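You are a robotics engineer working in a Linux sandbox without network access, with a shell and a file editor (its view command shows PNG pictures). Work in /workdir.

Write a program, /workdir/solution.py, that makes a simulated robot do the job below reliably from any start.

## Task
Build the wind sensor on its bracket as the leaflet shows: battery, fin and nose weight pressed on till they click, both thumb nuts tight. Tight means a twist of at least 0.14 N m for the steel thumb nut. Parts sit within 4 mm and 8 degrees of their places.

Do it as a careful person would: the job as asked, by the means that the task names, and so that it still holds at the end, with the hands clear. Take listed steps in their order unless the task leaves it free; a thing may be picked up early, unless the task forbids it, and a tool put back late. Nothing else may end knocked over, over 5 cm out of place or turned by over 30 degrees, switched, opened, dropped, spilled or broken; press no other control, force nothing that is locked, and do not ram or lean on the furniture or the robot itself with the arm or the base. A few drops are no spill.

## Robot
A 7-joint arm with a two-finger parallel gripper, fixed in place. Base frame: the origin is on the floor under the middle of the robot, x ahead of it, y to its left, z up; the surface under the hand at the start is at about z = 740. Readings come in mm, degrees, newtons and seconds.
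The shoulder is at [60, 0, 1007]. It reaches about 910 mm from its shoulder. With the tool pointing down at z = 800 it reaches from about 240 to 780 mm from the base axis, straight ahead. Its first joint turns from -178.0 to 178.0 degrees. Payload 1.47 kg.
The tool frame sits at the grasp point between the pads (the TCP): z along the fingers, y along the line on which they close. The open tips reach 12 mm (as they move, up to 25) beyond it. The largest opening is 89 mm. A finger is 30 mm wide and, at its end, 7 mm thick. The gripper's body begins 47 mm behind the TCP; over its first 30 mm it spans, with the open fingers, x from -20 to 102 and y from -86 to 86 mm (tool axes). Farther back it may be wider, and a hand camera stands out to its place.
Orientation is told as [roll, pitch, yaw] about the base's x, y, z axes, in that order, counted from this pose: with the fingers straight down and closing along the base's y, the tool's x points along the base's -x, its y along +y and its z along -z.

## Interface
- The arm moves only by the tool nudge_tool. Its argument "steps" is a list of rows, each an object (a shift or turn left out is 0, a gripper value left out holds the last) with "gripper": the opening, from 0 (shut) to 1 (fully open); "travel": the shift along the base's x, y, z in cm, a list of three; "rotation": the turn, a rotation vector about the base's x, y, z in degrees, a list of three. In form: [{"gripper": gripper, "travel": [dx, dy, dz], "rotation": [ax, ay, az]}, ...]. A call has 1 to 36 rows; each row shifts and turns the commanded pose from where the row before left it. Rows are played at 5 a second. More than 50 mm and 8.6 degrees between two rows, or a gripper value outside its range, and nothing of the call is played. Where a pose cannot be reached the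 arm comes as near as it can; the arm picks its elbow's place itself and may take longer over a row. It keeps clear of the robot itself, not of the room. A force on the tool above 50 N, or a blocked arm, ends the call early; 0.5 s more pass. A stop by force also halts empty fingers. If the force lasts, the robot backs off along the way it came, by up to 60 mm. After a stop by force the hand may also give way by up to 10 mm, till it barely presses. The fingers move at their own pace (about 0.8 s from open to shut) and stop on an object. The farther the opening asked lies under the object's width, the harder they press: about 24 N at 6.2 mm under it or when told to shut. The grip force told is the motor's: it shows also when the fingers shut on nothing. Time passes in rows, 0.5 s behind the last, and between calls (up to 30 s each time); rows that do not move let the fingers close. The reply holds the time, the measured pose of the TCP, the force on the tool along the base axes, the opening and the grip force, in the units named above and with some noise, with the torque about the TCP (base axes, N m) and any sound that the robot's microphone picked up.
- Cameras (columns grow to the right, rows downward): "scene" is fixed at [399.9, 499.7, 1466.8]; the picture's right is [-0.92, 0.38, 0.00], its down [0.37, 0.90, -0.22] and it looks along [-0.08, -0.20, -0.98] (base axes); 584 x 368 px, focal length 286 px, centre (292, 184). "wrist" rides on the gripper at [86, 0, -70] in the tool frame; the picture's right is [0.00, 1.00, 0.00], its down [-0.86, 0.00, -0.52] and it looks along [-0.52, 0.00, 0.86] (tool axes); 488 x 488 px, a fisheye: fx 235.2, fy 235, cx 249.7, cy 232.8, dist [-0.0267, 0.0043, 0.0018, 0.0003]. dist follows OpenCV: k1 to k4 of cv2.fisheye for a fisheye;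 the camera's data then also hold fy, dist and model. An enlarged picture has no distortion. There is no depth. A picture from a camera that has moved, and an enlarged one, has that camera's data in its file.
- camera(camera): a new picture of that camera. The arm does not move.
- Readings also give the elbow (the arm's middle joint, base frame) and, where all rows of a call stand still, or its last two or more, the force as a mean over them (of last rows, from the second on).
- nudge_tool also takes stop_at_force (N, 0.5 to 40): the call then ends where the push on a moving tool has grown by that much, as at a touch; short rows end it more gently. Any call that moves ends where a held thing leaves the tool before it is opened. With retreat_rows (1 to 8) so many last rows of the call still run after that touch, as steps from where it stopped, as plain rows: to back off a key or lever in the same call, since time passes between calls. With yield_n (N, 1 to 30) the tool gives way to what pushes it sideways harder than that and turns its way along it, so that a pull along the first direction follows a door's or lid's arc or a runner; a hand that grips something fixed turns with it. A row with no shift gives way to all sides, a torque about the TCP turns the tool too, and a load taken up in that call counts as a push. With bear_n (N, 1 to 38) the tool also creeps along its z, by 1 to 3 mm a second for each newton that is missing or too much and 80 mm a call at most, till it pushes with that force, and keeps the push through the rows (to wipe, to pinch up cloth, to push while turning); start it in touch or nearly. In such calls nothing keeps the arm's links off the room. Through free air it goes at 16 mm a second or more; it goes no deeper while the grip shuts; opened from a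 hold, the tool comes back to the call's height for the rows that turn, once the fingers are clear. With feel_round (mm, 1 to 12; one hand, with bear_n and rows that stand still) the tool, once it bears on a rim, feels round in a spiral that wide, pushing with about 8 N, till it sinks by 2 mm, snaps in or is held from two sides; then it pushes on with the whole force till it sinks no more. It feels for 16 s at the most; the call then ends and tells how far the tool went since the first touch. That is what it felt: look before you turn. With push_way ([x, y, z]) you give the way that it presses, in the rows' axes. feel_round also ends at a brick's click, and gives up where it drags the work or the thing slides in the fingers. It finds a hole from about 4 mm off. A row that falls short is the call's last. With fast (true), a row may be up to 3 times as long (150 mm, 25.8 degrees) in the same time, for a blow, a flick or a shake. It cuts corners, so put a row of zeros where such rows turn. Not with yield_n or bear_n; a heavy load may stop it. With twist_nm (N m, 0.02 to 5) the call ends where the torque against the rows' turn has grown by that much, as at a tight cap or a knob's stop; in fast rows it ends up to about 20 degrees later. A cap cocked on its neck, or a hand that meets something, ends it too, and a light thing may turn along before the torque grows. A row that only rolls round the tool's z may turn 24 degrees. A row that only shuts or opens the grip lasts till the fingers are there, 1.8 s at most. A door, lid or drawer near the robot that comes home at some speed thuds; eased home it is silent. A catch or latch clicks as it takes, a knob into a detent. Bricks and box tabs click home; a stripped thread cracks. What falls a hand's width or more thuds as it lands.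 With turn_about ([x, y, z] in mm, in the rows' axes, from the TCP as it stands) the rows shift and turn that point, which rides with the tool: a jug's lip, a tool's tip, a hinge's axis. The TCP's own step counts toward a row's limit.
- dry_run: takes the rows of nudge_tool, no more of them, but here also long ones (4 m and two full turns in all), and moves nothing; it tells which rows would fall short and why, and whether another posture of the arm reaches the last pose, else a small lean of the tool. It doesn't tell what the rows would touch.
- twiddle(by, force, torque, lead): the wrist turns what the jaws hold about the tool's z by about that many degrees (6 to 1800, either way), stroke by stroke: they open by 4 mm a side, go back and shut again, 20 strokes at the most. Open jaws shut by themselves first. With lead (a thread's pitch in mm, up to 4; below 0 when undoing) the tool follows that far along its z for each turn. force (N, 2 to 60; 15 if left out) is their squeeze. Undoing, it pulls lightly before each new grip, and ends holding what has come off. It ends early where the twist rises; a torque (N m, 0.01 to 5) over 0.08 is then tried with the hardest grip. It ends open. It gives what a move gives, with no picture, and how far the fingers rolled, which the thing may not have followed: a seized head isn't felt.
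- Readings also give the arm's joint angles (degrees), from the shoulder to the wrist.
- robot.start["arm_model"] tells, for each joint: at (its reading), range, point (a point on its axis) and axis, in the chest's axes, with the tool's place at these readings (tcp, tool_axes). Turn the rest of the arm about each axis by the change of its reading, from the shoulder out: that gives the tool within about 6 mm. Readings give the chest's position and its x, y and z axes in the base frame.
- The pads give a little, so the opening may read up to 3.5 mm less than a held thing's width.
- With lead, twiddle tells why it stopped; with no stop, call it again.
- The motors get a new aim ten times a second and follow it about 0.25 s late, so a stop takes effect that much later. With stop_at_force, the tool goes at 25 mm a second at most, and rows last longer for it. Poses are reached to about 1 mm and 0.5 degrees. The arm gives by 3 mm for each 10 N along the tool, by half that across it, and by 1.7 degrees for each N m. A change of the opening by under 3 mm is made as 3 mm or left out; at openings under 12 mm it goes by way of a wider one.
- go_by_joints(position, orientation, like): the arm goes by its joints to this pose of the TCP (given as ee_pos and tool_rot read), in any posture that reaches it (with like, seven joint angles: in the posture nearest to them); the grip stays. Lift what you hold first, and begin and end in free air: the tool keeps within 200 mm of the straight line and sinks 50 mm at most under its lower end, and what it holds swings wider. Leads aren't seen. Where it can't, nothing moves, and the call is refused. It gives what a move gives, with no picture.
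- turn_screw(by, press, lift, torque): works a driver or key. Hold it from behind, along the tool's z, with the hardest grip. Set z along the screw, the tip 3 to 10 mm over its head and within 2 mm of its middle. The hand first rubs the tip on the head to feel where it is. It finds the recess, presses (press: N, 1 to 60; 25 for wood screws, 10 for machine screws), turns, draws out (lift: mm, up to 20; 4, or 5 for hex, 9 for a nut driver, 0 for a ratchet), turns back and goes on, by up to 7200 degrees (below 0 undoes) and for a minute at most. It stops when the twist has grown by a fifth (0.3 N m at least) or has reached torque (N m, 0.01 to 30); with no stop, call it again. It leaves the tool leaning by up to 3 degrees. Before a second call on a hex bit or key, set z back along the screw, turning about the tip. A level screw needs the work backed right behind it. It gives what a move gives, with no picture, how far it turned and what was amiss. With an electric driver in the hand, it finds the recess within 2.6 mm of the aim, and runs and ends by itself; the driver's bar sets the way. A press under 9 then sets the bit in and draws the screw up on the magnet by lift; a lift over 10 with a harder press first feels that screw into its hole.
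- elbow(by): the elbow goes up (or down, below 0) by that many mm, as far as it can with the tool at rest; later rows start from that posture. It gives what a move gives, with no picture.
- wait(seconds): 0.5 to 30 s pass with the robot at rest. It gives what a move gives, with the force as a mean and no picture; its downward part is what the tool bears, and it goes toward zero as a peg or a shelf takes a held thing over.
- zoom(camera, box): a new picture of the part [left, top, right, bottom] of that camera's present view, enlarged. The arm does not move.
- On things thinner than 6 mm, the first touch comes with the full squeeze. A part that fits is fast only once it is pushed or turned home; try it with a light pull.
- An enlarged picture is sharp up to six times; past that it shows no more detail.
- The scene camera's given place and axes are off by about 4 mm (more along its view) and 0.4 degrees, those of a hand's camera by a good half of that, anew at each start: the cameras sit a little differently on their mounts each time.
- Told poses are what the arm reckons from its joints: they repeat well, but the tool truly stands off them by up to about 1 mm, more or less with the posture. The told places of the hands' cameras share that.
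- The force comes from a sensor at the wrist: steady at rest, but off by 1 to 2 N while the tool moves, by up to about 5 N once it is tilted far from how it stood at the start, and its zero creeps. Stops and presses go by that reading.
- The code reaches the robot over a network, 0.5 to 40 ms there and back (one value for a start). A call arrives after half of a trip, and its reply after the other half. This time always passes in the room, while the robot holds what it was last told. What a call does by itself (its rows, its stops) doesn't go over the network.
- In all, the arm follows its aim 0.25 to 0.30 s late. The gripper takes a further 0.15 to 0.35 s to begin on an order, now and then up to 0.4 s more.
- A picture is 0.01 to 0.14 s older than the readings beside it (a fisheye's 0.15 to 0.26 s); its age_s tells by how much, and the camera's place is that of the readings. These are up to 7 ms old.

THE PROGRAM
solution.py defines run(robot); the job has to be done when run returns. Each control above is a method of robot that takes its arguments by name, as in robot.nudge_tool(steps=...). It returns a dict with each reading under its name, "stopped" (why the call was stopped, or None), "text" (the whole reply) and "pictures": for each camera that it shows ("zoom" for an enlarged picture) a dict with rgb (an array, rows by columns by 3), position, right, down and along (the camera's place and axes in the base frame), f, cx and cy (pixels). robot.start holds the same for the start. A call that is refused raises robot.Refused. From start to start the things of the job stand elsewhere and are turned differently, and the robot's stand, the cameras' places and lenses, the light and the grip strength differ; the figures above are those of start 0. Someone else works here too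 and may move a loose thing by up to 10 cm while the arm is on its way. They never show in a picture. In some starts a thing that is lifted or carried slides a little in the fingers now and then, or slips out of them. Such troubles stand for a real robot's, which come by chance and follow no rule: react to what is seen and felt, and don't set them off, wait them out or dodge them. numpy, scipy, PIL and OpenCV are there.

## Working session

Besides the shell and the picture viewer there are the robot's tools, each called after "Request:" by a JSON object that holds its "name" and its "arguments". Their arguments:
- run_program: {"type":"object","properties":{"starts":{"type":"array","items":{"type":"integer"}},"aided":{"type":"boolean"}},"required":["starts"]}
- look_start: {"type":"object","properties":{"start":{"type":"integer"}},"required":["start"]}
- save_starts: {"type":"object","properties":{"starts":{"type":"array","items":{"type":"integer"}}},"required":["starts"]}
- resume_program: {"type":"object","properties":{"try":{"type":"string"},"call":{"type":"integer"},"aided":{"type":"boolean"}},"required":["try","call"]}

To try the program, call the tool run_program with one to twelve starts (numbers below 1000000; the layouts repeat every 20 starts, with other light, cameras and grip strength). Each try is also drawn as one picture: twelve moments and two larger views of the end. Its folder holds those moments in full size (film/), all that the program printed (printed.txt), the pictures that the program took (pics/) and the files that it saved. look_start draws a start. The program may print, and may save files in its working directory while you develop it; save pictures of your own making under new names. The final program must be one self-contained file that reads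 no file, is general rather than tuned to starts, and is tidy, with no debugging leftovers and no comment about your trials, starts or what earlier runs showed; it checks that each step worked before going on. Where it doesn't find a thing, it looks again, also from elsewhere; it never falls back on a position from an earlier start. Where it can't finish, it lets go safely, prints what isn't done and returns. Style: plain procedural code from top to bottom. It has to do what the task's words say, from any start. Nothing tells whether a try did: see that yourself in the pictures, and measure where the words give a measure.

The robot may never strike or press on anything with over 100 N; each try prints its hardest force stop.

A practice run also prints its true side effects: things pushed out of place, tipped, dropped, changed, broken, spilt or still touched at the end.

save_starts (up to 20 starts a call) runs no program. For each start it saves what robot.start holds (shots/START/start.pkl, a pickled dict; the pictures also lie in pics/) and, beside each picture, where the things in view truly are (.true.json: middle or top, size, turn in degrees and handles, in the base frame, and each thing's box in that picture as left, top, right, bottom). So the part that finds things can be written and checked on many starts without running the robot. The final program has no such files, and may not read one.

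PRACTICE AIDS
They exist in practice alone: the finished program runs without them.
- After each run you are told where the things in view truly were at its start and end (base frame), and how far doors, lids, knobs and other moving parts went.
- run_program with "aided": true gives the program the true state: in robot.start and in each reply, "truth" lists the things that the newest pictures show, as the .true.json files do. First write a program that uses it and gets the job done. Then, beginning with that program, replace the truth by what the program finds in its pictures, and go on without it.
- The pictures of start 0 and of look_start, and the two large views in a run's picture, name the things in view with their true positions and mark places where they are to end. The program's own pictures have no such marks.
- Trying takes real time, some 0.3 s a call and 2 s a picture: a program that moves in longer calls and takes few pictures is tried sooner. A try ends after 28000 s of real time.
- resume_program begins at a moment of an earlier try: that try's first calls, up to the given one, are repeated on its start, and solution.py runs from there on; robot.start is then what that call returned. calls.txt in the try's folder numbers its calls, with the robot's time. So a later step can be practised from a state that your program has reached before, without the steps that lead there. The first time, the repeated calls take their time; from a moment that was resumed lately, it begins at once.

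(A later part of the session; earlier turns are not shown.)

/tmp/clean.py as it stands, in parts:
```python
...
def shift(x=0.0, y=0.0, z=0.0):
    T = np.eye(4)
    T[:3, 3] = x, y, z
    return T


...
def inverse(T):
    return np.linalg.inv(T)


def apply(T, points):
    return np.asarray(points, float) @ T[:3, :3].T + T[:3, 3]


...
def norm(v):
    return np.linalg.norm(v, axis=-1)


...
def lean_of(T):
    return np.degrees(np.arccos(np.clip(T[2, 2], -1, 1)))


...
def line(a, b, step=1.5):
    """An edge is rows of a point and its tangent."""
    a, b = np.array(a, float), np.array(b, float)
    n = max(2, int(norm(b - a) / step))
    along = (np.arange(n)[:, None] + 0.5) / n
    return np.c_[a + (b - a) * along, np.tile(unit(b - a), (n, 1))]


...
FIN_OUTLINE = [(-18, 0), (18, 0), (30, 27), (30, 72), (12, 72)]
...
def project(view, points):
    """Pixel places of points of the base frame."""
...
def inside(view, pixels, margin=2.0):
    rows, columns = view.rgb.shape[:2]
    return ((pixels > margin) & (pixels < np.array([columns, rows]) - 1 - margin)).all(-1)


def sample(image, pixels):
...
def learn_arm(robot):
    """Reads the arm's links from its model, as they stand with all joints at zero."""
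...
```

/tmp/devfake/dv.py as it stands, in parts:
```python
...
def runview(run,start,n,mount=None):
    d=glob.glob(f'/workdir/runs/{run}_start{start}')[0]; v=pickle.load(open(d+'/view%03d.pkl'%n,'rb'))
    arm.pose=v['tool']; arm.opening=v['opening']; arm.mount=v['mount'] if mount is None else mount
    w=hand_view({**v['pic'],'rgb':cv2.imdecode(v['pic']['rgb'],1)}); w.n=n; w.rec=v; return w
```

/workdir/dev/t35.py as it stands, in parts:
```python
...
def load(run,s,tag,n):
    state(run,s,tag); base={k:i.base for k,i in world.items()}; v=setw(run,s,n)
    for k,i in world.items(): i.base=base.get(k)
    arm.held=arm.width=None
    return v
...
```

View /workdir/pics/vw.png

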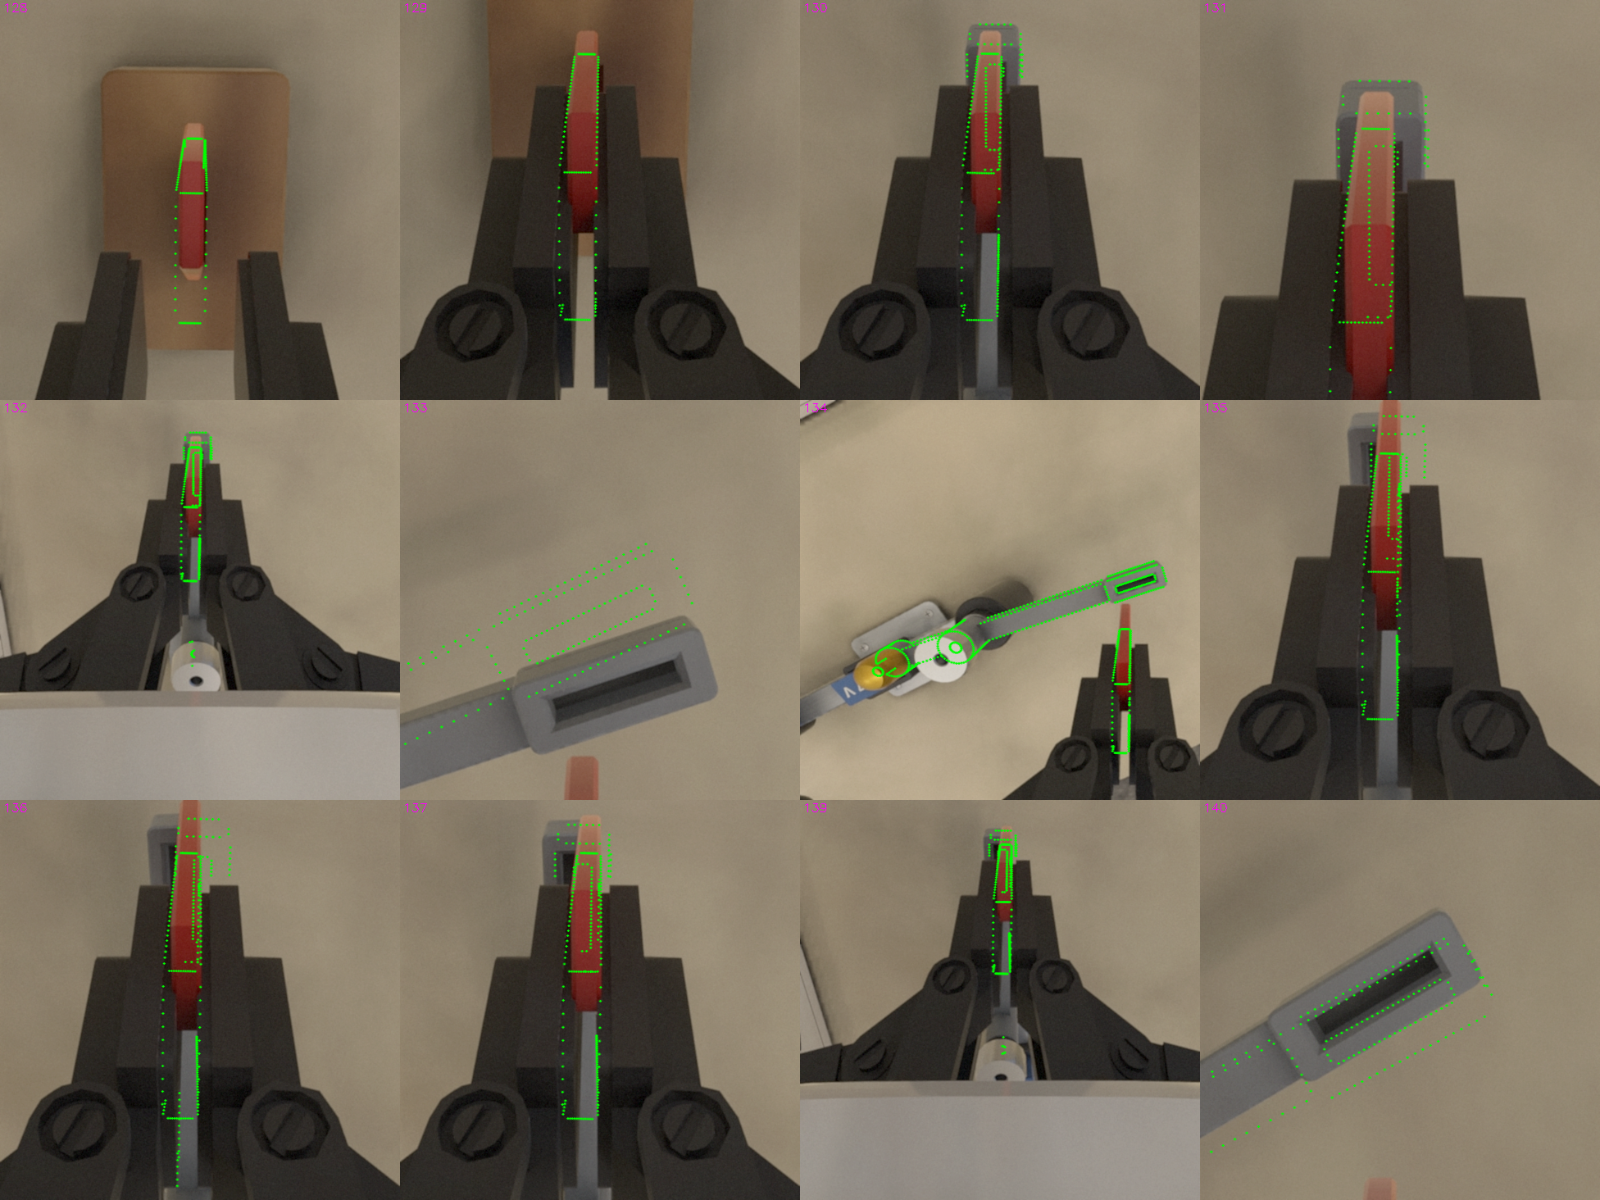

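```bash
cd /workdir/dev; cat c_fit.py; cat t5.py off.py st.py | head -80
```

```text
from b_models import *
# ---------------------------------------------------------------- fitting models to pictures

def project(view, points):
    """Pixel places of points of the base frame."""
    p = (np.asarray(points, float) - view.pose[:3, 3]) @ view.pose[:3, :3]
    if view.fisheye is None:
        return view.middle + view.f * p[..., :2] / p[..., 2:].clip(min=1.0)
    r = norm(p[..., :2]) + 1e-9
    a = np.arctan2(r, p[..., 2])
    bent = a * (1 + sum(k * a ** (2 * i + 2) for i, k in enumerate(view.fisheye)))
    return view.middle + view.f * p[..., :2] * (bent / r)[..., None]


def inside(view, pixels, margin=2.0):
    rows, columns = view.rgb.shape[:2]
    return ((pixels > margin) & (pixels < np.array([columns, rows]) - 1 - margin)).all(-1)


def sample(image, pixels):
    flat = pixels.reshape(-1, 2).astype(np.float32)
    padded = np.zeros((-(-len(flat) // 512) * 512 + 512, 2), np.float32)
    padded[:len(flat)] = flat
    values = cv2.remap(image, padded.reshape(-1, 512, 2), None, cv2.INTER_LINEAR, borderMode=cv2.BORDER_REPLICATE)
    values = values.reshape(len(padded), -1)
    return values[:len(flat)].reshape(*pixels.shape[:-1], values.shape[1])


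def make_view(picture):
    """A picture with its camera; blockers are the (solids, pose) of the hand as it stood."""
    told = np.eye(4)
    told[:3, :3] = Rotation.from_matrix(np.c_[picture["right"], picture["down"], picture["along"]]).as_matrix()
    told[:3, 3] = picture["position"]
    rgb = np.asarray(picture["rgb"], np.float32)
    tone = np.sqrt(cv2.GaussianBlur(rgb, (0, 0), 0.8) + 6)
    grain = np.percentile(abs(rgb - cv2.GaussianBlur(rgb, (0, 0), 2)), 40) / 0.52
    return SimpleNamespace(rgb=rgb, tone=tone, grain=grain, told=told,
                           pose=told, f=picture["f"], middle=np.array([picture["cx"], picture["cy"]]) - 0.5,
                           fisheye=picture["dist"] if picture.get("model") == "fisheye" else None,
                           blockers=[])


def seen(view, points, others=()):
    """Which points of the base frame are in the picture and not behind the hand or the others."""
    eye = view.pose[:3, 3]
    ok = inside(view, project(view, points)) & ((points - eye) @ view.pose[:3, 2] > 10)
    for solids, T in list(others) + view.blockers:
        back = inverse(T)
        ok[ok] = ~hidden_by(solids, apply(back, points[ok]), apply(back, eye), slack=-0.3)
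    return ok


def visible_edges(model, T, view, others=()):
    """The edges that show of a model at T and of its riders, which are pairs of a model and its place on this one."""
    eye = apply(inverse(T), view.pose[:3, 3])
    edges = np.vstack(model.edges + [silhouette(s, eye) for s in model.rounds])
    edges = edges[~hidden_by(model.solids, edges[:, :3], eye)]
    edges = edges[norm(np.cross(edges[:, 3:], unit(eye - edges[:, :3]))) > 0.15]
    edges = edges[seen(view, apply(T, edges[:, :3]), [*others, *((m.solids, T @ place) for m, place in model.riders)])]
    return np.vstack([edges] + [moved_edge(place, visible_edges(m, T @ place, view, [*others, (model.solids, T)]))
                                for m, place in model.riders])


def edge_normals(view, T, edges):
    """Pixel places, unit normals and pixels per mm of model edges."""
    points = apply(T, edges[:, :3])
    pixels = project(view, points)
    tangent = unit(project(view, apply(T, edges[:, :3] + 0.2 * edges[:, 3:])) - pixels)
    away = points - view.pose[:3, 3]
    scale = view.f / (away @ view.pose[:3, 2] if view.fisheye is None else norm(away))
    return pixels, tangent @ [[0, 1], [-1, 0]], scale


def edge_matches(model, T, view, reach, others=()):
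    """For each visible edge point, the three strongest steps of colour across it within reach."""
    edges = visible_edges(model, T, view, others)
    if len(edges) < 4:
        return None
    pixels, normal, scale = edge_normals(view, T, edges)
    half = int(max(3, reach * np.median(scale))) + 2
    across = np.arange(-half, half + 1.0)
    spots = pixels[:, None] + across[:, None] * normal[:, None]
    side = (normal @ [[0, 1], [-1, 0]])[:, None] * np.clip(0.5 * np.median(scale), 0.7, 2.5)
    profile = sum(sample(view.tone, spots + k * side) for k in (-1, -0.5, 0, 0.5, 1)) / 5
    slope = norm(profile[:, 2:] - profile[:, :-2]) * inside(view, spots[:, 1:-1], 1)
    noise = np.maximum(0.12, 0.8 * view.grain / profile[:, 2:-2].mean(-1))
    a, b, c = slope[:, :-2], slope[:, 1:-1], slope[:, 2:]
    peaks = np.where((b >= a) & (b > c), (b - noise).clip(min=0) / (b + 0.35), 0)
    place = across[2:-2] + (0.5 * (a - c) / (a - 2 * b + c - 1e-6)).clip(-0.5, 0.5)
    best = np.argsort(-peaks, 1)[:, :3]
    return SimpleNamespace(view=view, points=edges[:, :3], normal=normal, scale=scale,
                           targets=(pixels * normal).sum(1)[:, None] + np.take_along_axis(place, best, 1),
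                           strength=np.take_along_axis(peaks, best, 1))


def edge_errors(match, T, camera=None):
    """Distances in mm from the model's edge points to their candidate steps."""
    view = match.view if camera is None else SimpleNamespace(**{**vars(match.view), "pose": camera})
    across = (project(view, apply(T, match.points)) * match.normal).sum(1)
    return (match.targets - across[:, None]) / match.scale[:, None]


def settle(errors, strength, spread, start, width):
    """Robust least squares: errors(v) gives candidates' errors, spread is each parameter's prior."""
    v, free = start.copy(), np.flatnonzero(spread > 0)
    base = errors(start)
    slopes = np.stack([(base - errors(start + 0.01 * np.eye(len(v))[i]))[:, 0] / 0.01 for i in free], 1)
    rows = np.arange(len(base))
    for narrow in (1.0, 1.0, 0.8, 0.6, 0.5, 0.5):
        error = base - (slopes @ (v - start)[free])[:, None]
        weight = strength / (1 + (error / (width * narrow)) ** 2) ** 2
        best = weight.argmax(1)
        error, weight = error[rows, best], weight[rows, best] / (0.25 + 0.5 * width) ** 2
        normal = (slopes * weight[:, None]).T @ slopes + np.diag(spread[free] ** -2.0)
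        v[free] += np.linalg.solve(normal, slopes.T @ (weight * error) - v[free] / spread[free] ** 2)
    return v


def fit(model, guess, views, spread, reach=3.0, others=(), about=np.eye(4), squeezed=None, axle=None):
    """The pose near the guess at which the model's edges lie on the pictures' edges.

    spread tells how far each shift and turn may be off, in the axes of the frame about, which rides
    on the model. A thing squeezed by a tool at some pose gives a little between its fingers; one on
    an axle is expected upright at that point. Also tells the share of the visible edge points that
    found support, and their number.
    """
    expected = (guess if axle is None else upright(axle, yaw_of(guess))) @ about

    def placed(u):
        return nudged(expected, u[:6]) @ inverse(about)

    def drawn(u):
        if squeezed is None:
            return placed(u)
        return squeezed @ np.diag([1, 0.96 + u[6] / 100, 1, 1]) @ inverse(squeezed) @ placed(u)

    spread, v = np.r_[spread, squeezed is not None], np.r_[offset(expected, guess @ about), 0]
    for width in (reach, reach * 0.6, max(0.8, reach * 0.3), 0.7, 0.5):
        matches = [m for m in (edge_matches(model, drawn(v), view, 1.5 * width, others) for view in views) if m]
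        if not matches:
            return SimpleNamespace(pose=guess, support=0.0, count=0)
        strength = np.vstack([m.strength for m in matches])
        errors = lambda u: np.vstack([edge_errors(m, drawn(u)) for m in matches])
        v = settle(errors, strength, spread, v, width)
    blur = np.concatenate([np.maximum(0.45, 0.8 / m.scale) for m in matches])[:, None]
    support = ((abs(errors(v)) < blur) * (strength / 0.3).clip(max=1)).max(1)
    return SimpleNamespace(pose=placed(v), support=support.mean(), count=len(support))


def slide(model, T, view, reach, others, ways):
    """Tries all shifts of a pose along two ways, within reach; gives the best score of its edges and that pose."""
    edges = visible_edges(model, T, view, others)
    if len(edges) < 12:
        return 0.0, T
    edges = edges[::1 + len(edges) // 160]
    pixels, normal, scale = edge_normals(view, T, edges)
    slopes = np.stack([project(view, apply(T, edges[:, :3]) + way) - pixels for way in ways], -1)
    steps = np.arange(-reach, reach + 0.1, 1.25)
    shifts = np.array(list(itertools.product(steps, steps)))
    spots, across = pixels + (slopes @ shifts.T).transpose(2, 0, 1), normal * np.maximum(scale, 1.3)[:, None]
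    step = norm(sample(view.tone, spots + across) - sample(view.tone, spots - across))
    score = (step / (step + 0.8)).mean(1)
    return score.max(), shift(*shifts[score.argmax()] @ ways) @ T


def distinct(model, poses, most):
    """The first few of these poses that differ from each other."""
    kept = []
    for T in poses:
        if len(kept) < most and all(norm(apply(T, model.skin) - apply(other, model.skin)).max() > 4 for other in kept):
            kept.append(T)
    return kept


def search(model, guesses, views, spread, reach, others=(), ways=np.eye(3)[:2], **options):
    """Like fit, but from many rough guesses, each of which may be off by reach."""
    slid = sorted((slide(model, T, views[0], reach, others, ways) for T in guesses), key=lambda pair: -pair[0])
    fits = [fit(model, T, views, spread, 2.5, others, **options) for T in distinct(model, [T for _, T in slid], 4)]
    return max(fits, key=lambda found: found.support)


def refine(model, found, views, others):
    """Lets a poor fit wander on, and gives the best that it comes by."""
    fits, middle = [found], shift(*model.skin.mean(0))
    while found.support < 0.8 and len(fits) < 8:
        fits.append(fit(model, fits[-1].pose, views, (5, 5, 5, 10, 10, 10), 5, others, about=middle))
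    return max(fits, key=lambda each: each.support)


def calibrate(model, guess, views):
    """How the camera sits on its mount, and the pose of a fixed thing seen from several sides."""
    spread, v = np.array([3, 3, 3, 0.4, 0.4, 0.4, 5, 5, 0.02, 0, 0, 2]), np.zeros(12)
    poses = [slide(model, guess, view, 12.5, (), np.eye(3)[:2])[1] for view in views]
    for reach, width in ((1.5, 8), (4.5, 3), (3, 2), (2, 1.2), (1.2, 0.8), (0.9, 0.6), (0.75, 0.5)):
        matches = [m for m in (edge_matches(model, T, view, reach) for T, view in zip(poses, views)) if m]
        errors = lambda u: np.vstack([edge_errors(m, nudged(guess, u[6:]), nudged(m.view.told, u[:6]))
                                      for m in matches])
        v = settle(errors, np.vstack([m.strength for m in matches]), spread, v, width)
        poses = [nudged(guess, v[6:])] * len(views)
        for view in views:
            view.pose = nudged(view.told, v[:6])
    return nudged(np.eye(4), v[:6]), poses[0]
from off import *
import h_job,g_plan,f_find,e_hand,d_arm
from h_job import *
for m in (h_job,g_plan,f_find,e_hand,d_arm): m.say=print
def setw(run,s,n):
    v=dv.runview(run,s,n); world.clear()
    for k,T in v.rec['world'].items(): world[k]=SimpleNamespace(model=LEAFLET if k=='leaflet' else KINDS[kind_of(k)][0],pose=T,base=None)
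    return v
learn_arm(SimpleNamespace(start=pickle.load(open('/workdir/shots/13/start.pkl','rb'))))
if __name__=='__main__':
  for n in (100,102,104):
    v=setw('034',13,n)
    print([ (t['tilt'],t['yaw'],t['centre'],t['foot_top_z']) for t in v.rec['truth'] if 'vane' in t['name']])
    T0=world['vane'].pose
    for p in range(0,8):
        g=T0@shift(z=14)@turn(y=p)@shift(z=-14)
        f=fit(VANE,g,[v],LOOSE,3,others_than('vane'))
        print(n,p,offset(T0,f.pose),'%.2f'%f.support,f.count)
"offline world from a checkpoint or from the truth"
import sys; sys.path.insert(0,'/workdir/dev')
from e_hand import *
import e_hand,d_arm,pickle,glob,time
np.set_printoptions(suppress=True,precision=2,linewidth=170)
def load(run,tag):
    a,w,_,more=pickle.load(open(glob.glob(f'/workdir/runs/{run}*/state_{tag}.pkl')[0],'rb'))
    learn_arm(SimpleNamespace(start=pickle.load(open('/workdir/shots/0/start.pkl','rb')))); vars(arm).update(a); world.update(w)
    for n,i in world.items(): i.model=globals()[n.rstrip(' 123').upper().replace(' ','_')]
import dv
from dv import sheet,overlay
def sweep(s):
    f=glob.glob(f'/workdir/runs/02[67]_start{s}/sweep.pkl')[0]; out=[]
    for r in pickle.load(open(f,'rb')):
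        arm.pose=r['tool']; arm.opening=r['opening']; arm.mount=np.eye(4); v=hand_view(r['pic']); v.truth=r['truth']; v.az=r['az']; out.append(v)
    return out
def truths(s):
    out=[]
    import lay
    for t in lay.truth(s)+[t for v in sweep(s) for t in v.truth]:
        if not any(o['name']==t['name'] and norm(np.array(o['centre'])-t['centre'])<5 for o in out): out.append(t)
    return out
def truth_world(s):
    "world of a layout from the truth"
    g={**globals()}; exec(open('/workdir/dev/dbg.py').read(),g); world.clear()
    learn_arm(SimpleNamespace(start=pickle.load(open(f'/workdir/shots/{s}/start.pkl','rb'))))
    B=pickle.load(open('/workdir/dev/br.pkl','rb'))[s]; y=round(yaw_of(B)/45)*45; y=-90 if y==90 else y
    p={4:(523.7,-180.7),18:None}.get(s,B[:2,3])
    if p is None: p=B[:2,3]+[0,0]
    world['bracket']=SimpleNamespace(model=BRACKET,pose=upright((*p,740),y))
    world['leaflet']=SimpleNamespace(model=LEAFLET,pose={10:upright((671.5,275.9,740),-45)@upright((114,253,0),6),7:upright((601,206,740),-45)@upright((79,315,0),5)}.get(s,pickle.load(open('/workdir/dev/leaf.pkl','rb'))[s]))
    for t in truths(s):
        k,m,T=g['from_truth'](t)
        if k in('cup','bearing','nut'): k+=' %d'%(1+sum(n[:-2]==k for n in world))
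        world[k]=SimpleNamespace(model=m,pose=T)
    world['fin stand']=SimpleNamespace(model=FIN_STAND,pose=world['fin'].pose@shift(z=-17))
"st.py: offline state from a checkpoint"
from off import *
import h_job,g_plan,f_find,e_hand,d_arm
from h_job import *
for m in (h_job,g_plan,f_find,e_hand,d_arm): m.say=print
G={**vars(h_job)}; exec(open('/workdir/dev/dbg.py').read(),G)
def state(run,s,tag):
    learn_arm(SimpleNamespace(start=pickle.load(open(f'/workdir/shots/{s%20}/start.pkl','rb'))))
    G['restore'](None,f'{run}_start{s}/',tag) if 0 else None
    a,w,_,top,steps=pickle.load(open(f'/workdir/runs/{run}_start{s}/state_{tag}.pkl','rb'))
    vars(arm).update(a); world.clear(); table.spots=np.unique(np.round(np.array(top[0])/20)*20,axis=0) if isinstance(top[0],list) else top[0]; table.tone=top[2]; table.gain=top[3] if len(top)>3 else 1; lost.clear(); lost.update(top[1])
    for n,i in w.items(): world[n]=SimpleNamespace(model=LEAFLET if n=='leaflet' else KINDS[kind_of(n)][0],**i)
    for x,y in zip(STEPS,steps): vars(x).update({k:v for k,v in y.items() if k not in('kind','base','seat','entry','rests_at','focus')})
```

```bash
cd /workdir/dev; python3 - <<'E'
import pickle
for n in (128,129,130,135):
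    v=pickle.load(open(f'/workdir/runs/053_start212/view{n:03d}.pkl','rb'))
    print(n,v['held'],v['opening'],[t for t in (v['truth'] or []) if 'fin' in t['name']][:1])
E
grep -n "FIN" b_models.py g_plan.py d_arm.py f_find.py | head -30; du -sh /workdir/runs; ls /workdir/runs | sed 's/_.*//' | uniq -c | tail -22
```

```text
128 None 16.7 [{'name': 'tail fin', 'centre': [567.0, -596.0, 787.0], 'size': [48.0, 4.0, 84.0], 'yaw': -53.0, 'tilt': 0, 'foot_top_z': [745.0, 829.0]}]
129 fin 4.0 [{'name': 'tail fin', 'centre': [567.0, -595.0, 788.0], 'size': [48.0, 4.0, 84.0], 'yaw': -52.0, 'tilt': 0, 'foot_top_z': [746.0, 830.0]}]
130 fin 4.0 [{'name': 'tail fin', 'centre': [617.0, -467.0, 900.0], 'size': [48.0, 4.0, 84.0], 'yaw': -91.0, 'tilt': 3, 'foot_top_z': [856.0, 943.0]}]
135 fin 4.0 [{'name': 'tail fin', 'centre': [603.0, -472.0, 897.0], 'size': [48.0, 4.0, 84.0], 'yaw': -97.0, 'tilt': 8, 'foot_top_z': [852.0, 942.0]}]
b_models.py:80:FIN_OUTLINE = [(-18, 0), (18, 0), (30, 27), (30, 72), (12, 72)]
b_models.py:81:FIN = thing([box(-12, 12, -2, 2, -12, 0)]
b_models.py:83:            [outline([(x, y, z) for x, z in FIN_OUTLINE], 1) for y in (-2, 2)]
b_models.py:84:            + [line((x, -1.5, z), (x, 1.5, z), 0.25) for x, z in FIN_OUTLINE]
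b_models.py:87:FIN.rests = [shift(z=17)]
b_models.py:88:FIN_STAND = thing([box(-40, 40, -25, 25, 0, 17)],
b_models.py:112:may_lie(FIN, turn(y=-112.6), SIDE, OTHER_SIDE)
g_plan.py:237:        return [T @ shift(z=12) @ FIN.rests[0] for T in stands]
f_find.py:10:KINDS = {"bracket": (BRACKET, "grey black"), "cup stand": (CUP_STAND, "wood"), "fin stand": (FIN_STAND, "wood"),
f_find.py:11:         "fin": (FIN, "red"), "vane": (VANE, "grey"), "hub": (HUB, "grey"), "cup": (CUP, "black"),
f_find.py:157:    probes = [(apply(FIN.rests[0], FIN.skin[::5]), likeness(chart.tone, "fin") * chart.shown)]
f_find.py:159:    return [(score, T @ FIN.rests[0]) for score, T in best_spots(chart, probes, stand[None, :3, 3], yaws)]
21G	/workdir/runs
      4 029
      1 030
      4 031
      1 032
      1 033
      4 034
      1 035
      1 036
      8 037
     11 038
      1 039
     12 040
     12 044
     12 045
     12 046
      1 047
     12 048
      1 049
     12 050
      1 051
      1 052
     12 053
```

```bash
cd /workdir/dev; sed -n 76,90p b_models.py; grep -n "def hand_view" -A32 d_arm.py; grep -n "def hand_solids\|def hand_shape\|def fingers" -A28 d_arm.py | head -80; cat dv.py | head -50
```

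```text
                for y in (-5.95, 5.95) for z in (0.3, 11.8) for a, b in ((-43, -10), (10, 91))],
             VANE_ROUNDS)
BOSS = [(x, y, z) for x in (-12, 12) for y in (-12, 12) for z in (0, 28)]

FIN_OUTLINE = [(-18, 0), (18, 0), (30, 27), (30, 72), (12, 72)]
FIN = thing([box(-12, 12, -2, 2, -12, 0)]
            + [box(-18 + (z + 8) / 2.4, min(30, 18 + z / 2.25), -2, 2, z, z + 8) for z in range(0, 72, 8)],
            [outline([(x, y, z) for x, z in FIN_OUTLINE], 1) for y in (-2, 2)]
            + [line((x, -1.5, z), (x, 1.5, z), 0.25) for x, z in FIN_OUTLINE]
            + [line((x, y, -1), (x, y, -10.5)) for x in (-12, 12) for y in (-2, 2)]
            + [line((-11, y, -11.4), (11, y, -11.4)) for y in (-1.8, 1.8)])
FIN.rests = [shift(z=17)]
FIN_STAND = thing([box(-40, 40, -25, 25, 0, 17)],
                  [rectangle(-39.8, 39.8, -24.8, 24.8, z, 5, 2.5) for z in (0.3, 16.8)], symmetry=180)

287:def hand_view(picture):
288-    """A view from the hand camera, tied to the tool's pose and corrected for how the camera sits."""
289-    view = make_view(picture)
290-    view.tool = view.pose @ inverse(CAMERA)
291-    view.tool[:3, 3] = arm.pose[:3, 3]
292-    view.told = view.tool @ CAMERA
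293-    view.pose = view.told @ arm.mount
294-    view.blockers = [(fingers(arm.opening), view.tool)]
295-    return view
296-
297-
298-def fingers(opening):
299-    """The solids of the hand that show in its camera."""
300-    return hand_solids(opening)[5:]
301-
302-
303-def snap(points, margin=8.0):
304-    """An enlarged picture from the hand camera that takes in these points."""
305-    come_to_rest()
306-    arm.lens.pose = arm.pose @ CAMERA
307-    points = np.atleast_2d(points)
308-    pixels = project(arm.lens, points)
309-    half = np.ptp(pixels, axis=0).max() / 2 + margin * arm.lens.f / norm(points - arm.lens.pose[:3, 3]).min()
310-    half = np.clip(half, 28, 150)
311-    middle = np.clip((pixels.min(0) + pixels.max(0)) / 2, half + 10, 478 - half)
312-    reply = arm.robot.zoom(camera="wrist", box=[int(round(v)) for v in np.r_[middle - half, middle + half]])
313-    view = hand_view(reply["pictures"]["zoom"])
314-    keep_view(view, reply)  # DBG
315-    return view
316-
317-
318-def looking_at(point, yaw, distance, lean=0.0, toward=0.0, slant=22.0):
319-    """The tool pose that has the point at this distance from the camera, slant degrees off the tool's z."""
298:def fingers(opening):
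299-    """The solids of the hand that show in its camera."""
300-    return hand_solids(opening)[5:]
301-
302-
303-def snap(points, margin=8.0):
304-    """An enlarged picture from the hand camera that takes in these points."""
305-    come_to_rest()
306-    arm.lens.pose = arm.pose @ CAMERA
307-    points = np.atleast_2d(points)
308-    pixels = project(arm.lens, points)
309-    half = np.ptp(pixels, axis=0).max() / 2 + margin * arm.lens.f / norm(points - arm.lens.pose[:3, 3]).min()
310-    half = np.clip(half, 28, 150)
311-    middle = np.clip((pixels.min(0) + pixels.max(0)) / 2, half + 10, 478 - half)
312-    reply = arm.robot.zoom(camera="wrist", box=[int(round(v)) for v in np.r_[middle - half, middle + half]])
313-    view = hand_view(reply["pictures"]["zoom"])
314-    keep_view(view, reply)  # DBG
315-    return view
316-
317-
318-def looking_at(point, yaw, distance, lean=0.0, toward=0.0, slant=22.0):
319-    """The tool pose that has the point at this distance from the camera, slant degrees off the tool's z."""
320-    T = tool_pose(point, yaw, lean, toward)
321-    sight = np.array([-np.sin(np.radians(slant)), 0, np.cos(np.radians(slant))])
322-    return T @ shift(*-(CAMERA[:3, 3] + distance * sight))
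import sys; sys.path.insert(0,'/workdir/dev')
from d_arm import *
import tri,glob,pickle
np.set_printoptions(suppress=True,precision=2,linewidth=170)
def views(run,mount=np.eye(4)):
    out={}
    for f in sorted(glob.glob(f'/workdir/runs/{run}*/pics/*zoom.json')):
        n=int(f.split('/')[-1][:3]); out[n]=make_view(tri.load(run,n)); out[n].n=n; out[n].pose=out[n].told@mount
    return out
def overlay(view,items,gamma=.7,up=1,others=()):
    im=(255*(view.rgb/255)**gamma).astype(np.uint8); im=cv2.resize(im,None,fx=up,fy=up,interpolation=cv2.INTER_CUBIC)
    for m,T in items:
        e=visible_edges(m,T,view,others)
        for u in project(view,apply(T,e[:,:3])): cv2.circle(im,tuple((((u+.5)*up-.5)*16).astype(int)),14,(0,255,0),-1,cv2.LINE_AA,4)
    cv2.putText(im,str(getattr(view,'n','')),(3,14),0,.5,(255,0,255))
    return im
def ortho(view,T,xr,yr,s,gamma=.6,grid=5):
    X,Y=np.meshgrid(np.arange(*xr,1/s),np.arange(yr[1],yr[0],-1/s))
    im=sample(view.rgb,project(view,apply(T,np.stack([X,Y,0*X],-1))))
    im=(255*(im/255)**gamma).astype(np.uint8); g=im.copy()
    for x in range(int(np.ceil(xr[0]/grid))*grid,int(xr[1])+1,grid):
        u=int(round((x-xr[0])*s)); cv2.line(g,(u,0),(u,9999),(0,255,0) if x==0 else (255,255,0))
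        if x%(2*grid)==0: cv2.putText(im,str(x),(u+1,10),0,.35,(255,0,255)); cv2.putText(g,str(x),(u+1,10),0,.35,(255,0,255))
    for y in range(int(np.ceil(yr[0]/grid))*grid,int(yr[1])+1,grid):
        u=int(round((yr[1]-y)*s)); cv2.line(g,(0,u),(9999,u),(0,255,0) if y==0 else (255,255,0))
        if y%(2*grid)==0: cv2.putText(im,str(y),(0,u-1),0,.35,(255,0,255)); cv2.putText(g,str(y),(0,u-1),0,.35,(255,0,255))
    return cv2.addWeighted(im,.7,g,.3,0)
def sheet(ims,cols,name):
    h=max(i.shape[0] for i in ims); w=max(i.shape[1] for i in ims)
    W=np.zeros((h*(-(-len(ims)//cols)),w*cols,3),np.uint8)
    for k,i in enumerate(ims): W[k//cols*h:k//cols*h+i.shape[0],k%cols*w:k%cols*w+i.shape[1]]=i
    cv2.imwrite(f'/workdir/pics/{name}.png',W[...,::-1])
def per_edge(model,T,vs,width=.8):
    "offset (dx,dy,dz,grow) per edge curve"
    for k,e in enumerate(model.edges+model.rounds):
        rnd=k>=len(model.edges)
        m1=thing(model.solids,[] if rnd else [e],[e] if rnd else [])
        ms=[m for m in (edge_matches(m1,T,v,width*1.5) for v in vs) if m]
        if not ms: print(k,'unseen'); continue
        c=e.centre if rnd else e[:,:3].mean(0); ext=np.ones(3)*e.radius if rnd else np.maximum(abs(e[:,:3]-c).max(0),1e-3)
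        P=[m.points.copy() for m in ms]
        def errors(u):
            o=[]
            for m,p in zip(ms,P):
                m.points=p+u[:3]+(p-c)/ext*u[3:]*(ext>.1)*(e.round_in if rnd else 1); o.append(edge_errors(m,T))
            return np.vstack(o)
        st=np.vstack([m.strength for m in ms]); v=np.zeros(6)
        for w in (width,.5,.3): v=settle(errors,st,np.ones(6),v,w)
        er=errors(v); sup=((abs(er)<.3)*(st>.1)).max(1).mean()
        print(k,'round' if rnd else 'edge','c',c,'half',ext,'shift',v[:3],'grow',v[3:],'n',len(st),'sup %.2f'%sup)
```

```bash
cd /workdir/dev; cat > t46.py <<'E'
from st import *
import re,os
rows=[]
for d in sorted(glob.glob('/workdir/runs/04[4-9]_*')+glob.glob('/workdir/runs/05*_*')):
    if not os.path.exists(d+'/log.txt'): continue
    run,s=re.match(r'.*/(\d+)_start(\d+)',d).groups()
    for m in re.finditer(r'# measure fin (\d+) \[(.*?)\] support ([\d.]+) (\d+)',open(d+'/log.txt').read()):
        n=int(m[1])
        try: v=pickle.load(open(f'{d}/view{n:03d}.pkl','rb')); w=pickle.load(open(f'{d}/view{n+1:03d}.pkl','rb'))
        except: continue
        if v['held']!='fin' or v['opening']>10: continue
        t=[t for t in v['truth'] or [] if t['name']=='tail fin']
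        if not t: continue
        t=t[0]; before=v['tool']@v['in_hand']; after=v['tool']@w['in_hand'] if w['held']=='fin' else before
        e=lambda T: (np.array(t['centre'])-apply(T,[6,0,30]))@T[:3,:3]
        rows.append((run,int(s),n,e(before),e(after),t['tilt'],lean_of(after),float(m[3]),int(m[4])))
pickle.dump(rows,open('fins.pkl','wb'))
print(len(rows),len({r[:2] for r in rows}))
for r in rows:
    if norm(r[3])>2.6 or norm(r[4])>2.6: print(*r[:5],r[5],'%.0f'%r[6],*r[7:])
E
python3 t46.py
```

```text
228 44
044 106 121 [-11.95  -0.97  -0.6 ] [-11.92  -0.69  -0.54] 0 0 0.81 94
044 106 122 [-12.2    0.15   0.01] [-12.12   0.13   0.17] 3 3 0.82 94
044 106 125 [-12.03   0.23   0.38] [-12.03   0.23   0.38] 3 3 0.83 94
045 113 148 [ 1.75 -2.02  0.21] [ 1.18 -1.7   0.32] 1 0 0.98 109
045 140 326 [ -0.37   0.18 -12.86] [ -0.37  -0.23 -12.89] 0 0 0.74 185
045 140 327 [  0.29  -0.53 -12.29] [  0.29  -0.53 -12.29] 0 0 0.74 184
048 177 157 [ 3.68 -0.02 -3.28] [ 3.64 -0.01 -3.25] 4 3 0.69 129
048 177 158 [ 3.78 -0.25 -3.24] [ 3.78 -0.25 -3.24] 4 3 0.75 130
050 197 136 [ 2.43 -0.29 -6.8 ] [ 2.21 -0.15 -6.72] 6 3 0.78 158
050 197 137 [ 2.29 -0.27 -6.81] [ 1.78 -0.21 -6.73] 6 3 0.83 154
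050 197 138 [ 2.01 -0.14 -6.76] [ 1.25 -0.18 -6.45] 4 4 0.85 159
050 197 139 [ 1.01 -0.11 -6.  ] [ 0.61 -0.3  -5.8 ] 4 3 0.81 164
050 197 140 [ 0.61 -0.3  -5.8 ] [ 0.08 -0.29 -5.53] 4 3 0.87 163
050 197 141 [ 0.08 -0.29 -5.53] [ 0.02 -0.28 -5.46] 4 3 0.87 163
050 197 142 [ 0.02 -0.28 -5.46] [-0.02 -0.27 -5.41] 4 3 0.87 164
050 197 143 [-0.02 -0.27 -5.41] [-0.02 -0.26 -5.37] 4 3 0.88 164
050 197 144 [-0.02 -0.26 -5.37] [-0.02 -0.26 -5.34] 4 3 0.87 164
050 197 145 [-0.02 -0.26 -5.34] [-0.02 -0.26 -5.3 ] 4 3 0.87 164
050 197 146 [-0.02 -0.26 -5.3 ] [-0.01 -0.26 -5.27] 4 3 0.87 164
050 197 147 [-0.01 -0.26 -5.27] [-0.01 -0.26 -5.24] 4 3 0.87 164
050 197 148 [-0.01 -0.26 -5.24] [-0.01 -0.25 -5.2 ] 4 3 0.88 163
051 197 9 [ 1.99 -0.57 -6.49] [ 1.53 -0.74 -6.25] 6 3 0.74 162
051 197 10 [ 1.89 -0.87 -5.73] [ 1.13 -0.8  -5.48] 6 3 0.82 162
051 197 11 [ 1.13 -0.8  -5.48] [ 0.85 -0.8  -5.41] 6 3 0.9 164
051 197 12 [ 4.41 -0.75 -9.97] [ 4.41 -0.75 -9.97] 8 4 0.69 163
053 206 147 [ 1.29  0.75 -2.51] [ 1.16  0.65 -2.39] 4 3 0.87 153
053 206 152 [ 1.11 -0.28 -2.74] [ 1.34 -0.3  -2.76] 5 3 0.89 151
053 206 153 [ 1.34 -0.23 -2.86] [ 1.34 -0.23 -2.86] 5 3 0.9 154
053 212 129 [ -0.86   0.18 -19.11] [ -0.9   -0.15 -19.09] 0 0 0.68 122
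053 212 130 [ -0.95  -0.67 -18.42] [ -0.97  -0.92 -18.41] 3 3 0.75 138
053 212 135 [  6.47  -0.53 -22.09] [  6.45  -0.85 -22.05] 8 3 0.76 196
053 212 136 [  6.18  -0.76 -21.8 ] [  6.15  -0.85 -21.77] 8 3 0.77 185
053 212 137 [  2.06  -1.14 -19.99] [  2.06  -1.12 -20.01] 3 3 0.75 183
053 212 142 [  2.08  -0.94 -26.01] [  2.08  -0.79 -26.01] 4 3 0.76 200
053 212 143 [  2.    -0.7  -26.61] [  2.    -0.7  -26.61] 4 3 0.76 192
053 216 196 [-0.03  0.27 -4.27] [-0.03  0.53 -4.26] 5 3 0.86 77
053 216 199 [-0.14  0.54 -4.16] [ 4.51  0.47 -8.51] 5 12 0.88 93
053 216 200 [ 4.85  0.79 -8.74] [ 4.87  0.62 -8.65] 4 3 0.79 97
053 216 203 [ 4.76  0.24 -8.46] [ 4.72  0.33 -8.55] 4 3 0.75 102
053 216 204 [ 4.85  0.13 -8.88] [ 4.9   0.04 -8.74] 4 3 0.78 102
053 216 207 [ 4.75  0.58 -8.44] [ 4.73  0.67 -8.49] 4 3 0.86 107
053 216 208 [ 7.83  0.38 -5.87] [ 7.82  0.08 -5.87] 1 3 0.78 132
053 216 209 [ 8.07 -0.67 -4.98] [ 8.07 -0.67 -4.98] 3 0 0.91 127
```

```bash
cd /workdir/dev; sed -n 1,60p f_find.py; grep -n "def hand_solids" -A26 d_arm.py; sed -n 50,70p dv.py; grep -n '"fin"' g_plan.py
```

```text
from e_hand import *
# ---------------------------------------------------------------- finding things

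CELL, SPAN = 2.0, 560
# Ranges of lightness, warmth and redness, as logarithms of ratios to the table's colour.
SHADES = {"grey": [(-1.0, 9), (-0.8, -0.11), (-9, 9)], "black": [(-9, -0.8), (-0.6, 0.15), (-9, 9)],
          "white": [(-0.55, 9), (-0.35, -0.08), (-9, 9)], "blue": [(-9, 9), (-9, -0.45), (-9, 9)],
          "brass": [(-9, 9), (0.2, 9), (-9, -0.12)], "wood": [(-9, 9), (0.2, 9), (-0.3, 0.3)],
          "red": [(-9, 9), (0.3, 9), (0.25, 9)]}
KINDS = {"bracket": (BRACKET, "grey black"), "cup stand": (CUP_STAND, "wood"), "fin stand": (FIN_STAND, "wood"),
         "fin": (FIN, "red"), "vane": (VANE, "grey"), "hub": (HUB, "grey"), "cup": (CUP, "black"),
         "battery": (BATTERY, "blue"), "nose": (NOSE, "brass"), "nut": (NUT, "white"),
         "bearing": (BEARING, "grey blue")}
STANDS = ["cup stand", "fin stand"]
# Reach, height and lean of the tool for a wide look.
VANTAGES = [(490, 350, 15), (620, 280, 25), (330, 280, 20), (720, 230, 25)]
# What could be taken for a part of vivid colour; for the others it is anything but the fin and the nose.
LOOK_ALIKES = {"fin": ["leaflet"], "battery": ["leaflet", "bearing"], "nose": ["leaflet", "bracket"] + STANDS}
# The share of its edges that has to show for a part to count as found; a small round one fits all sorts of corners.
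CONVINCING = {"bearing": 0.87, "nut": 0.85, "nose": 0.82, "fin": 0.66}
PALE_BODY = [(31, y, z) for y in range(-15, 16, 3) for z in (-54, -57, -60)]
table = SimpleNamespace(tone=None, gain=None, spots=np.zeros((0, 3)))
chance = np.random.default_rng(0)


def largest_part(mask):
    labels = ndimage.label(mask)[0]
    return labels == np.bincount(labels.ravel(), minlength=2)[1:].argmax() + 1


def tone_of(rgb):
    """Lightness, warmth and redness."""
    return np.log(cv2.GaussianBlur(rgb, (0, 0), 0.7) + 8) @ np.array([[1 / 3, 1, 1], [1 / 3, 0, -2], [1 / 3, -1, 1]])


def shade_of(rgb):
    """The tone against the table's, made up for how much the camera washes colours out."""
    return (tone_of(rgb) - table.tone) * [1, table.gain, table.gain]


def table_map(view):
    """Lays a wide view flat on the table: its colours, where the top is bare and where something lies on it."""
    eye, steps = view.pose[:3, 3], np.arange(-SPAN, SPAN, CELL)
    grid = np.stack(np.meshgrid(eye[0] + steps, eye[1] + steps, TABLE), -1)[:, :, 0]
    pixels = project(view, grid)
    shown = ndimage.binary_erosion(seen(view, grid.reshape(-1, 3)).reshape(grid.shape[:2])
                                   & (norm(pixels - view.middle) < 1.1 * view.f), iterations=3)
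    rgb = sample(view.rgb, pixels)
    tone = tone_of(rgb)
    light = tone[..., 0]
    smooth = ndimage.maximum_filter(light, 7) - ndimage.minimum_filter(light, 7) < 0.16
    neutral = np.median(sample(tone_of(view.rgb), project(view, apply(view.tool, PALE_BODY))), 0)
    plain = largest_part(shown & smooth & (tone[..., 1] > neutral[1] + 0.04) & (light > np.percentile(light, 90) - 0.6))
    if plain.sum() * CELL ** 2 < 30000:
        return None
    table.tone = np.median(tone[plain], 0)
    table.gain = np.clip(0.2 / (table.tone[1] - neutral[1]), 1, 2)
    tone = shade_of(rgb)
    like = (norm(tone[..., 1:]) < 0.12) & (abs(tone[..., 0] + 0.1) < 0.42)
    bare = largest_part(ndimage.binary_opening(shown & like))
        print(k,'round' if rnd else 'edge','c',c,'half',ext,'shift',v[:3],'grow',v[3:],'n',len(st),'sup %.2f'%sup)
def bundle(model,T,groups,spread,free_xy=True,widths=(1.,.6,.4,.3),names=None):
    "joint per-group pose and per-edge shift/grow"
    items=model.edges+model.rounds; ne=len(items); G=len(groups)
    v=np.zeros(6*G+6*ne); sp=np.r_[np.tile(spread,G),np.zeros(6*ne)]
    info=[]
    for k,e in enumerate(items):
        rnd=k>=len(model.edges)
        c=e.centre if rnd else (e[:,:3].max(0)+e[:,:3].min(0))/2; ext=e.round_in*e.radius if rnd else abs(e[:,:3]-c).max(0)
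        circ=rnd or (abs(ext[0]-ext[1])<.1*ext[0] and norm(e[:,:2]-c[:2]).std()<.05*ext[0])
        info.append((c,ext,circ,rnd))
        s=sp[6*G+6*k:6*G+6*k+6]
        s[:2]=.5*free_xy; s[2]=0 if rnd else .7; s[3:]=(ext>.1)*.7
        if circ: s[4:]=0
    def de(k,p,u):
        c,ext,circ,rnd=info[k]; g=u[3:]*1 if not circ else np.ones(3)*u[3]
        return p+u[:3]+(p-c)/np.maximum(ext,1e-3)*g*(ext>.1)
    for w in widths:
        M=[]
        for g,vs in enumerate(groups):
            Tg=nudged(T,v[6*g:6*g+6])
51:    if kind == "fin":
71:    if kind == "fin":
98:    elif use == "square" and kind == "fin":
104:        grips = standing_grips(kind, use == "fine" or (use == "fit" and kind == "fin"))
235:    if name == "fin" and rest == 0:
```

```bash
cd /workdir/dev; grep -n "def hand_solids" -B2 -A22 [a-d]_*.py; grep -n "def runview" -A10 dv.py; sed -n 28,112p g_plan.py
```

```text
b_models.py-129-
b_models.py-130-@functools.cache
b_models.py:131:def hand_solids(opening):
b_models.py-132-    tip, half = tip_of(opening), opening / 2
b_models.py-133-    solids = [box(-27, 34, -52, 52, -100, -77), box(-37, 37, -52, 52, -190, -100), box(70, 108, -17, 17, -100, -64),
b_models.py-134-              box(30, 80, -7, 7, -125, -85), box(-56, -30, -19, 19, -122, -81), box(-20.5, 31, -52, 52, -100, -47)]
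b_models.py-135-    for x, y0, y1, z0, z1 in ((15, half, half + 6.5, tip - 40, tip), (8.5, half + 6, half + 13.5, tip - 42, tip - 9),
b_models.py-136-                              (15, half + 2, half + 19, tip - 53, tip - 39), (15, half / 2, half + 30, -60, tip - 52),
b_models.py-137-                              (8, half, 53 + 0.39 * opening, -90, -34 - 0.2 * opening)):
b_models.py-138-        solids += [box(-x, x, y0, y1, z0, z1), box(-x, x, -y1, -y0, z0, z1)]
b_models.py-139-    return solids
98:def runview(run,start,n,mount=None):
99-    d=glob.glob(f'/workdir/runs/{run}_start{start}')[0]; v=pickle.load(open(d+'/view%03d.pkl'%n,'rb'))
100-    arm.pose=v['tool']; arm.opening=v['opening']; arm.mount=v['mount'] if mount is None else mount
101-    w=hand_view({**v['pic'],'rgb':cv2.imdecode(v['pic']['rgb'],1)}); w.n=n; w.rec=v; return w
    """A grip that closes along a frame's y and comes along its z, till the tips are depth beyond its origin."""
    return grip_at(frame @ shift(z=depth - tip_of(width)), width, cost, askew, shift(*frame[:3, 3]))


def rim_grip(spin, lean, flip, depth=5.0):
    """A grip across a cup's rim, spun away from the line of its peg, and leaning away from the side of its mouth."""
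    frame = shift(*BOWL.centre) @ turn(y=spin) @ turn(x=-90) @ turn(y=lean) @ turn(z=flip)
    return grip_across(frame, 40, depth, abs(spin) / 10 + abs(wrap(lean, 180)) / 15 + (5 - depth) / 2)


def edge_grip(height, lean, flip, askew=0.0, depth=7.0):
    """A grip on the fin from edge to edge, where they run side by side."""
    frame = shift(0.43 * height, 0, height) @ turn(y=23) @ turn(x=lean) @ POINTING_DOWN @ turn(z=90 + flip)
    return grip_across(frame, 33, depth + abs(askew) / 4, 8 + abs(lean) / 20 + (7 - depth) / 2, askew)


def fallen_grips(kind):
    """Grips from all round, for a part that may lie anyhow."""
    product, circle_of = itertools.product, lambda step: range(-180, 180, step)
    if kind == "cup":
        return [rim_grip(spin, lean, flip, depth) for spin, lean, flip, depth
                in product(range(-60, 61, 12), [*circle_of(12), 177.7, -177.7], (0, 180), (5, 0, -1, -2))
                if depth > 0 or abs(lean) > 150]
    if kind == "fin":
        return ([edge_grip(*way) for way in product((28, 34), circle_of(10), (0, 180), [0], (7, 1.3))]
                + [grip_across(shift(x, 0, z) @ turn(y=lean) @ turn(z=flip), 4, depth, 7 - depth / 2)
                   for (x, z), lean, flip, depth
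                   in product([(4, 16), (12, 34), (18, 54), (15, 12), (21, 27)], circle_of(8), (0, 180), (10, 4))])
    lines = {"battery": [(upright((0, 0, 16), yaw), 22 + yaw % 180 / 6.4) for yaw in circle_of(90)],
             "vane": [(shift(x, 0, 6) @ turn(x=side), 11.8) for x in (30, 50) for side in circle_of(90)]}.get(kind)
    if lines is None:
        z, width = {"bearing": (11, 22), "hub": (6.6, 56), "nut": (9.5, 27.8), "nose": (8, 20)}[kind]
        lines = [(upright((0, 0, z), yaw), width) for yaw in circle_of(15)]
    return [grip_across(frame @ turn(y=lean), width, depth, (7 - depth) / 2)
            for (frame, width), lean, depth in product(lines, circle_of(9), (7, 3, 0, -3))]


def standing_grips(kind, fine):
    product = itertools.product
    yaws, leans = (range(0, 360, 6), range(-60, 61, 5)) if fine else (range(0, 360, 15), range(-40, 41, 8))
    if kind == "cup":
        angles = range(-60, 61, 6) if fine else range(-45, 46, 15)
        return [rim_grip(*way) for way in product(angles, angles, (0, 180))]
    if kind == "fin":
        skews = (0, -5, 5, -10, 10, -15, 15) if fine else (0,)
        return ([pinch((x, 0, z), yaw, lean, 4, (z - 16) / 5, askew=askew) for (x, z), yaw, lean, askew
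                 in product([(4, 16), (9, 26), (14, 38), (16, 50)], (0, 180), range(-84, 85, 6), skews)]
                + [edge_grip(*way) for way in product((30, 36), range(-90, 91, 6), (0, 180), skews)])
    if kind == "battery":
        return [pinch((0, 0, 15), yaw, lean, 22 + yaw % 180 / 6.4, yaw % 180 / 90)
                for yaw, lean in product(range(0, 360, 90), leans)]
    heights, top, width = {"bearing": ((13, 7, 2), 21, 22), "hub": ((15.5, 19), 28, 18), "vane": ((13.5, 18), 28, 20),
                           "nut": ((4.5, 1, 9), 15.5, 27.8), "nose": ((4, 1, 8), 15.5, 20)}[kind]
    grips = [pinch((0, 0, heights[0]), yaw, lean, width) for yaw, lean in product(yaws, leans)]
    if fine:
        grips += [pinch((0, 0, z), yaw, lean, width, 2 + heights.index(z) + 0.6 * max(0, abs(aside) - 9), aside)
                  for z, yaw, lean, aside in [*product(heights, range(0, 360, 10), range(-50, 51, 10), (-9, 0, 9)),
                                              *product(heights, range(0, 360, 6), range(-15, 16, 5), (-11, 11))]]
    grips = [grip for grip in grips if bite(grip, top) >= 3]
    if kind == "vane":
        grips += [pinch((x, 0, 2), yaw, lean, 11.8, x / 15) for x, yaw, lean in product((28, 60), (0, 180), leans)]
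    return grips


@functools.cache
def grips_for(kind, use):
    """The grips for a kind of part, cheapest first: to fit it, square ones to make it fast,
    plain ones, fine ones for tight places, or those for a fallen one."""
    if use == "fallen":
        grips = fallen_grips(kind)
    elif use == "square" and kind == "fin":
        grips = [pinch((2, 0, 14), yaw, lean, 4) for yaw in (0, 180) for lean in range(-40, 41, 4)]
    elif use in ("fit", "square") and kind == "nut":
        grips = [pinch((0, 0, 4.5), yaw, lean, 27.8, 0.6 * abs(lean), 0)
                 for yaw in range(0, 360, 15) for lean in range(-8, 9, 2)]
    else:
        grips = standing_grips(kind, use == "fine" or (use == "fit" and kind == "fin"))
    return sorted(grips, key=lambda grip: grip.cost)


# ---------------------------------------------------------------- planning

tried = collections.Counter()
```

```bash
cd /workdir/dev; cat > t47.py <<'E'
from st import *
rows=pickle.load(open('fins.pkl','rb'))
learn_arm(SimpleNamespace(start=pickle.load(open('/workdir/shots/0/start.pkl','rb'))))
CORNERS=np.array([(x,0,z) for x,z in FIN_OUTLINE+[(-12,-12),(12,-12)]])
seenr=collections.Counter(); ims=[]
for r in rows:
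    seenr[r[:2]]+=1
    if seenr[r[:2]] not in (1,3): continue
    v=dv.runview(*r[:3]); T=v.rec['tool']@v.rec['in_hand']@shift(*r[3]*[1,0,1])
    H=inverse(v.tool)@T; eye=(inverse(v.tool)@v.pose)[:3,3]; y=apply(H,[6,0,30])[1]
    a=np.radians(np.arange(5,85,.125))
    P=np.stack([np.c_[eye[0]-105*np.sin(a),0*a+y+dy,eye[2]+105*np.cos(a)] for dy in np.linspace(-3.5,3.5,12)])
    px=project(v,apply(v.tool,P.reshape(-1,3))).reshape(12,-1,2)
    im=(255*(sample(v.rgb,px)/255)**.6*inside(v,px)[...,None]).astype(np.uint8)
    bar=np.zeros((7,im.shape[1],3),np.uint8)
    for k,c in enumerate(apply(H,CORNERS)-eye):
        u=int((np.degrees(np.arctan2(-c[0],c[2]))-5)*8); cv2.line(bar,(u,0),(u,5),[(0,255,0),(0,255,255),(255,255,0),(255,0,255),(255,255,255),(0,90,255),(0,90,255)][k])
    im=np.vstack([im,bar]); lab=np.zeros((19,110,3),np.uint8); cv2.putText(lab,'%s %d %d'%r[:3],(0,12),0,.4,(255,255,255)); ims.append(np.hstack([lab,im]))
h=len(ims)//2+len(ims)%2; ims+=[0*ims[0]]*(2*h-len(ims))
cv2.imwrite('/workdir/pics/a.png',np.hstack([np.vstack(ims[:h]),np.vstack(ims[h:])])[...,::-1]); print(len(ims))
E
python3 t47.py
```

```text
88
```

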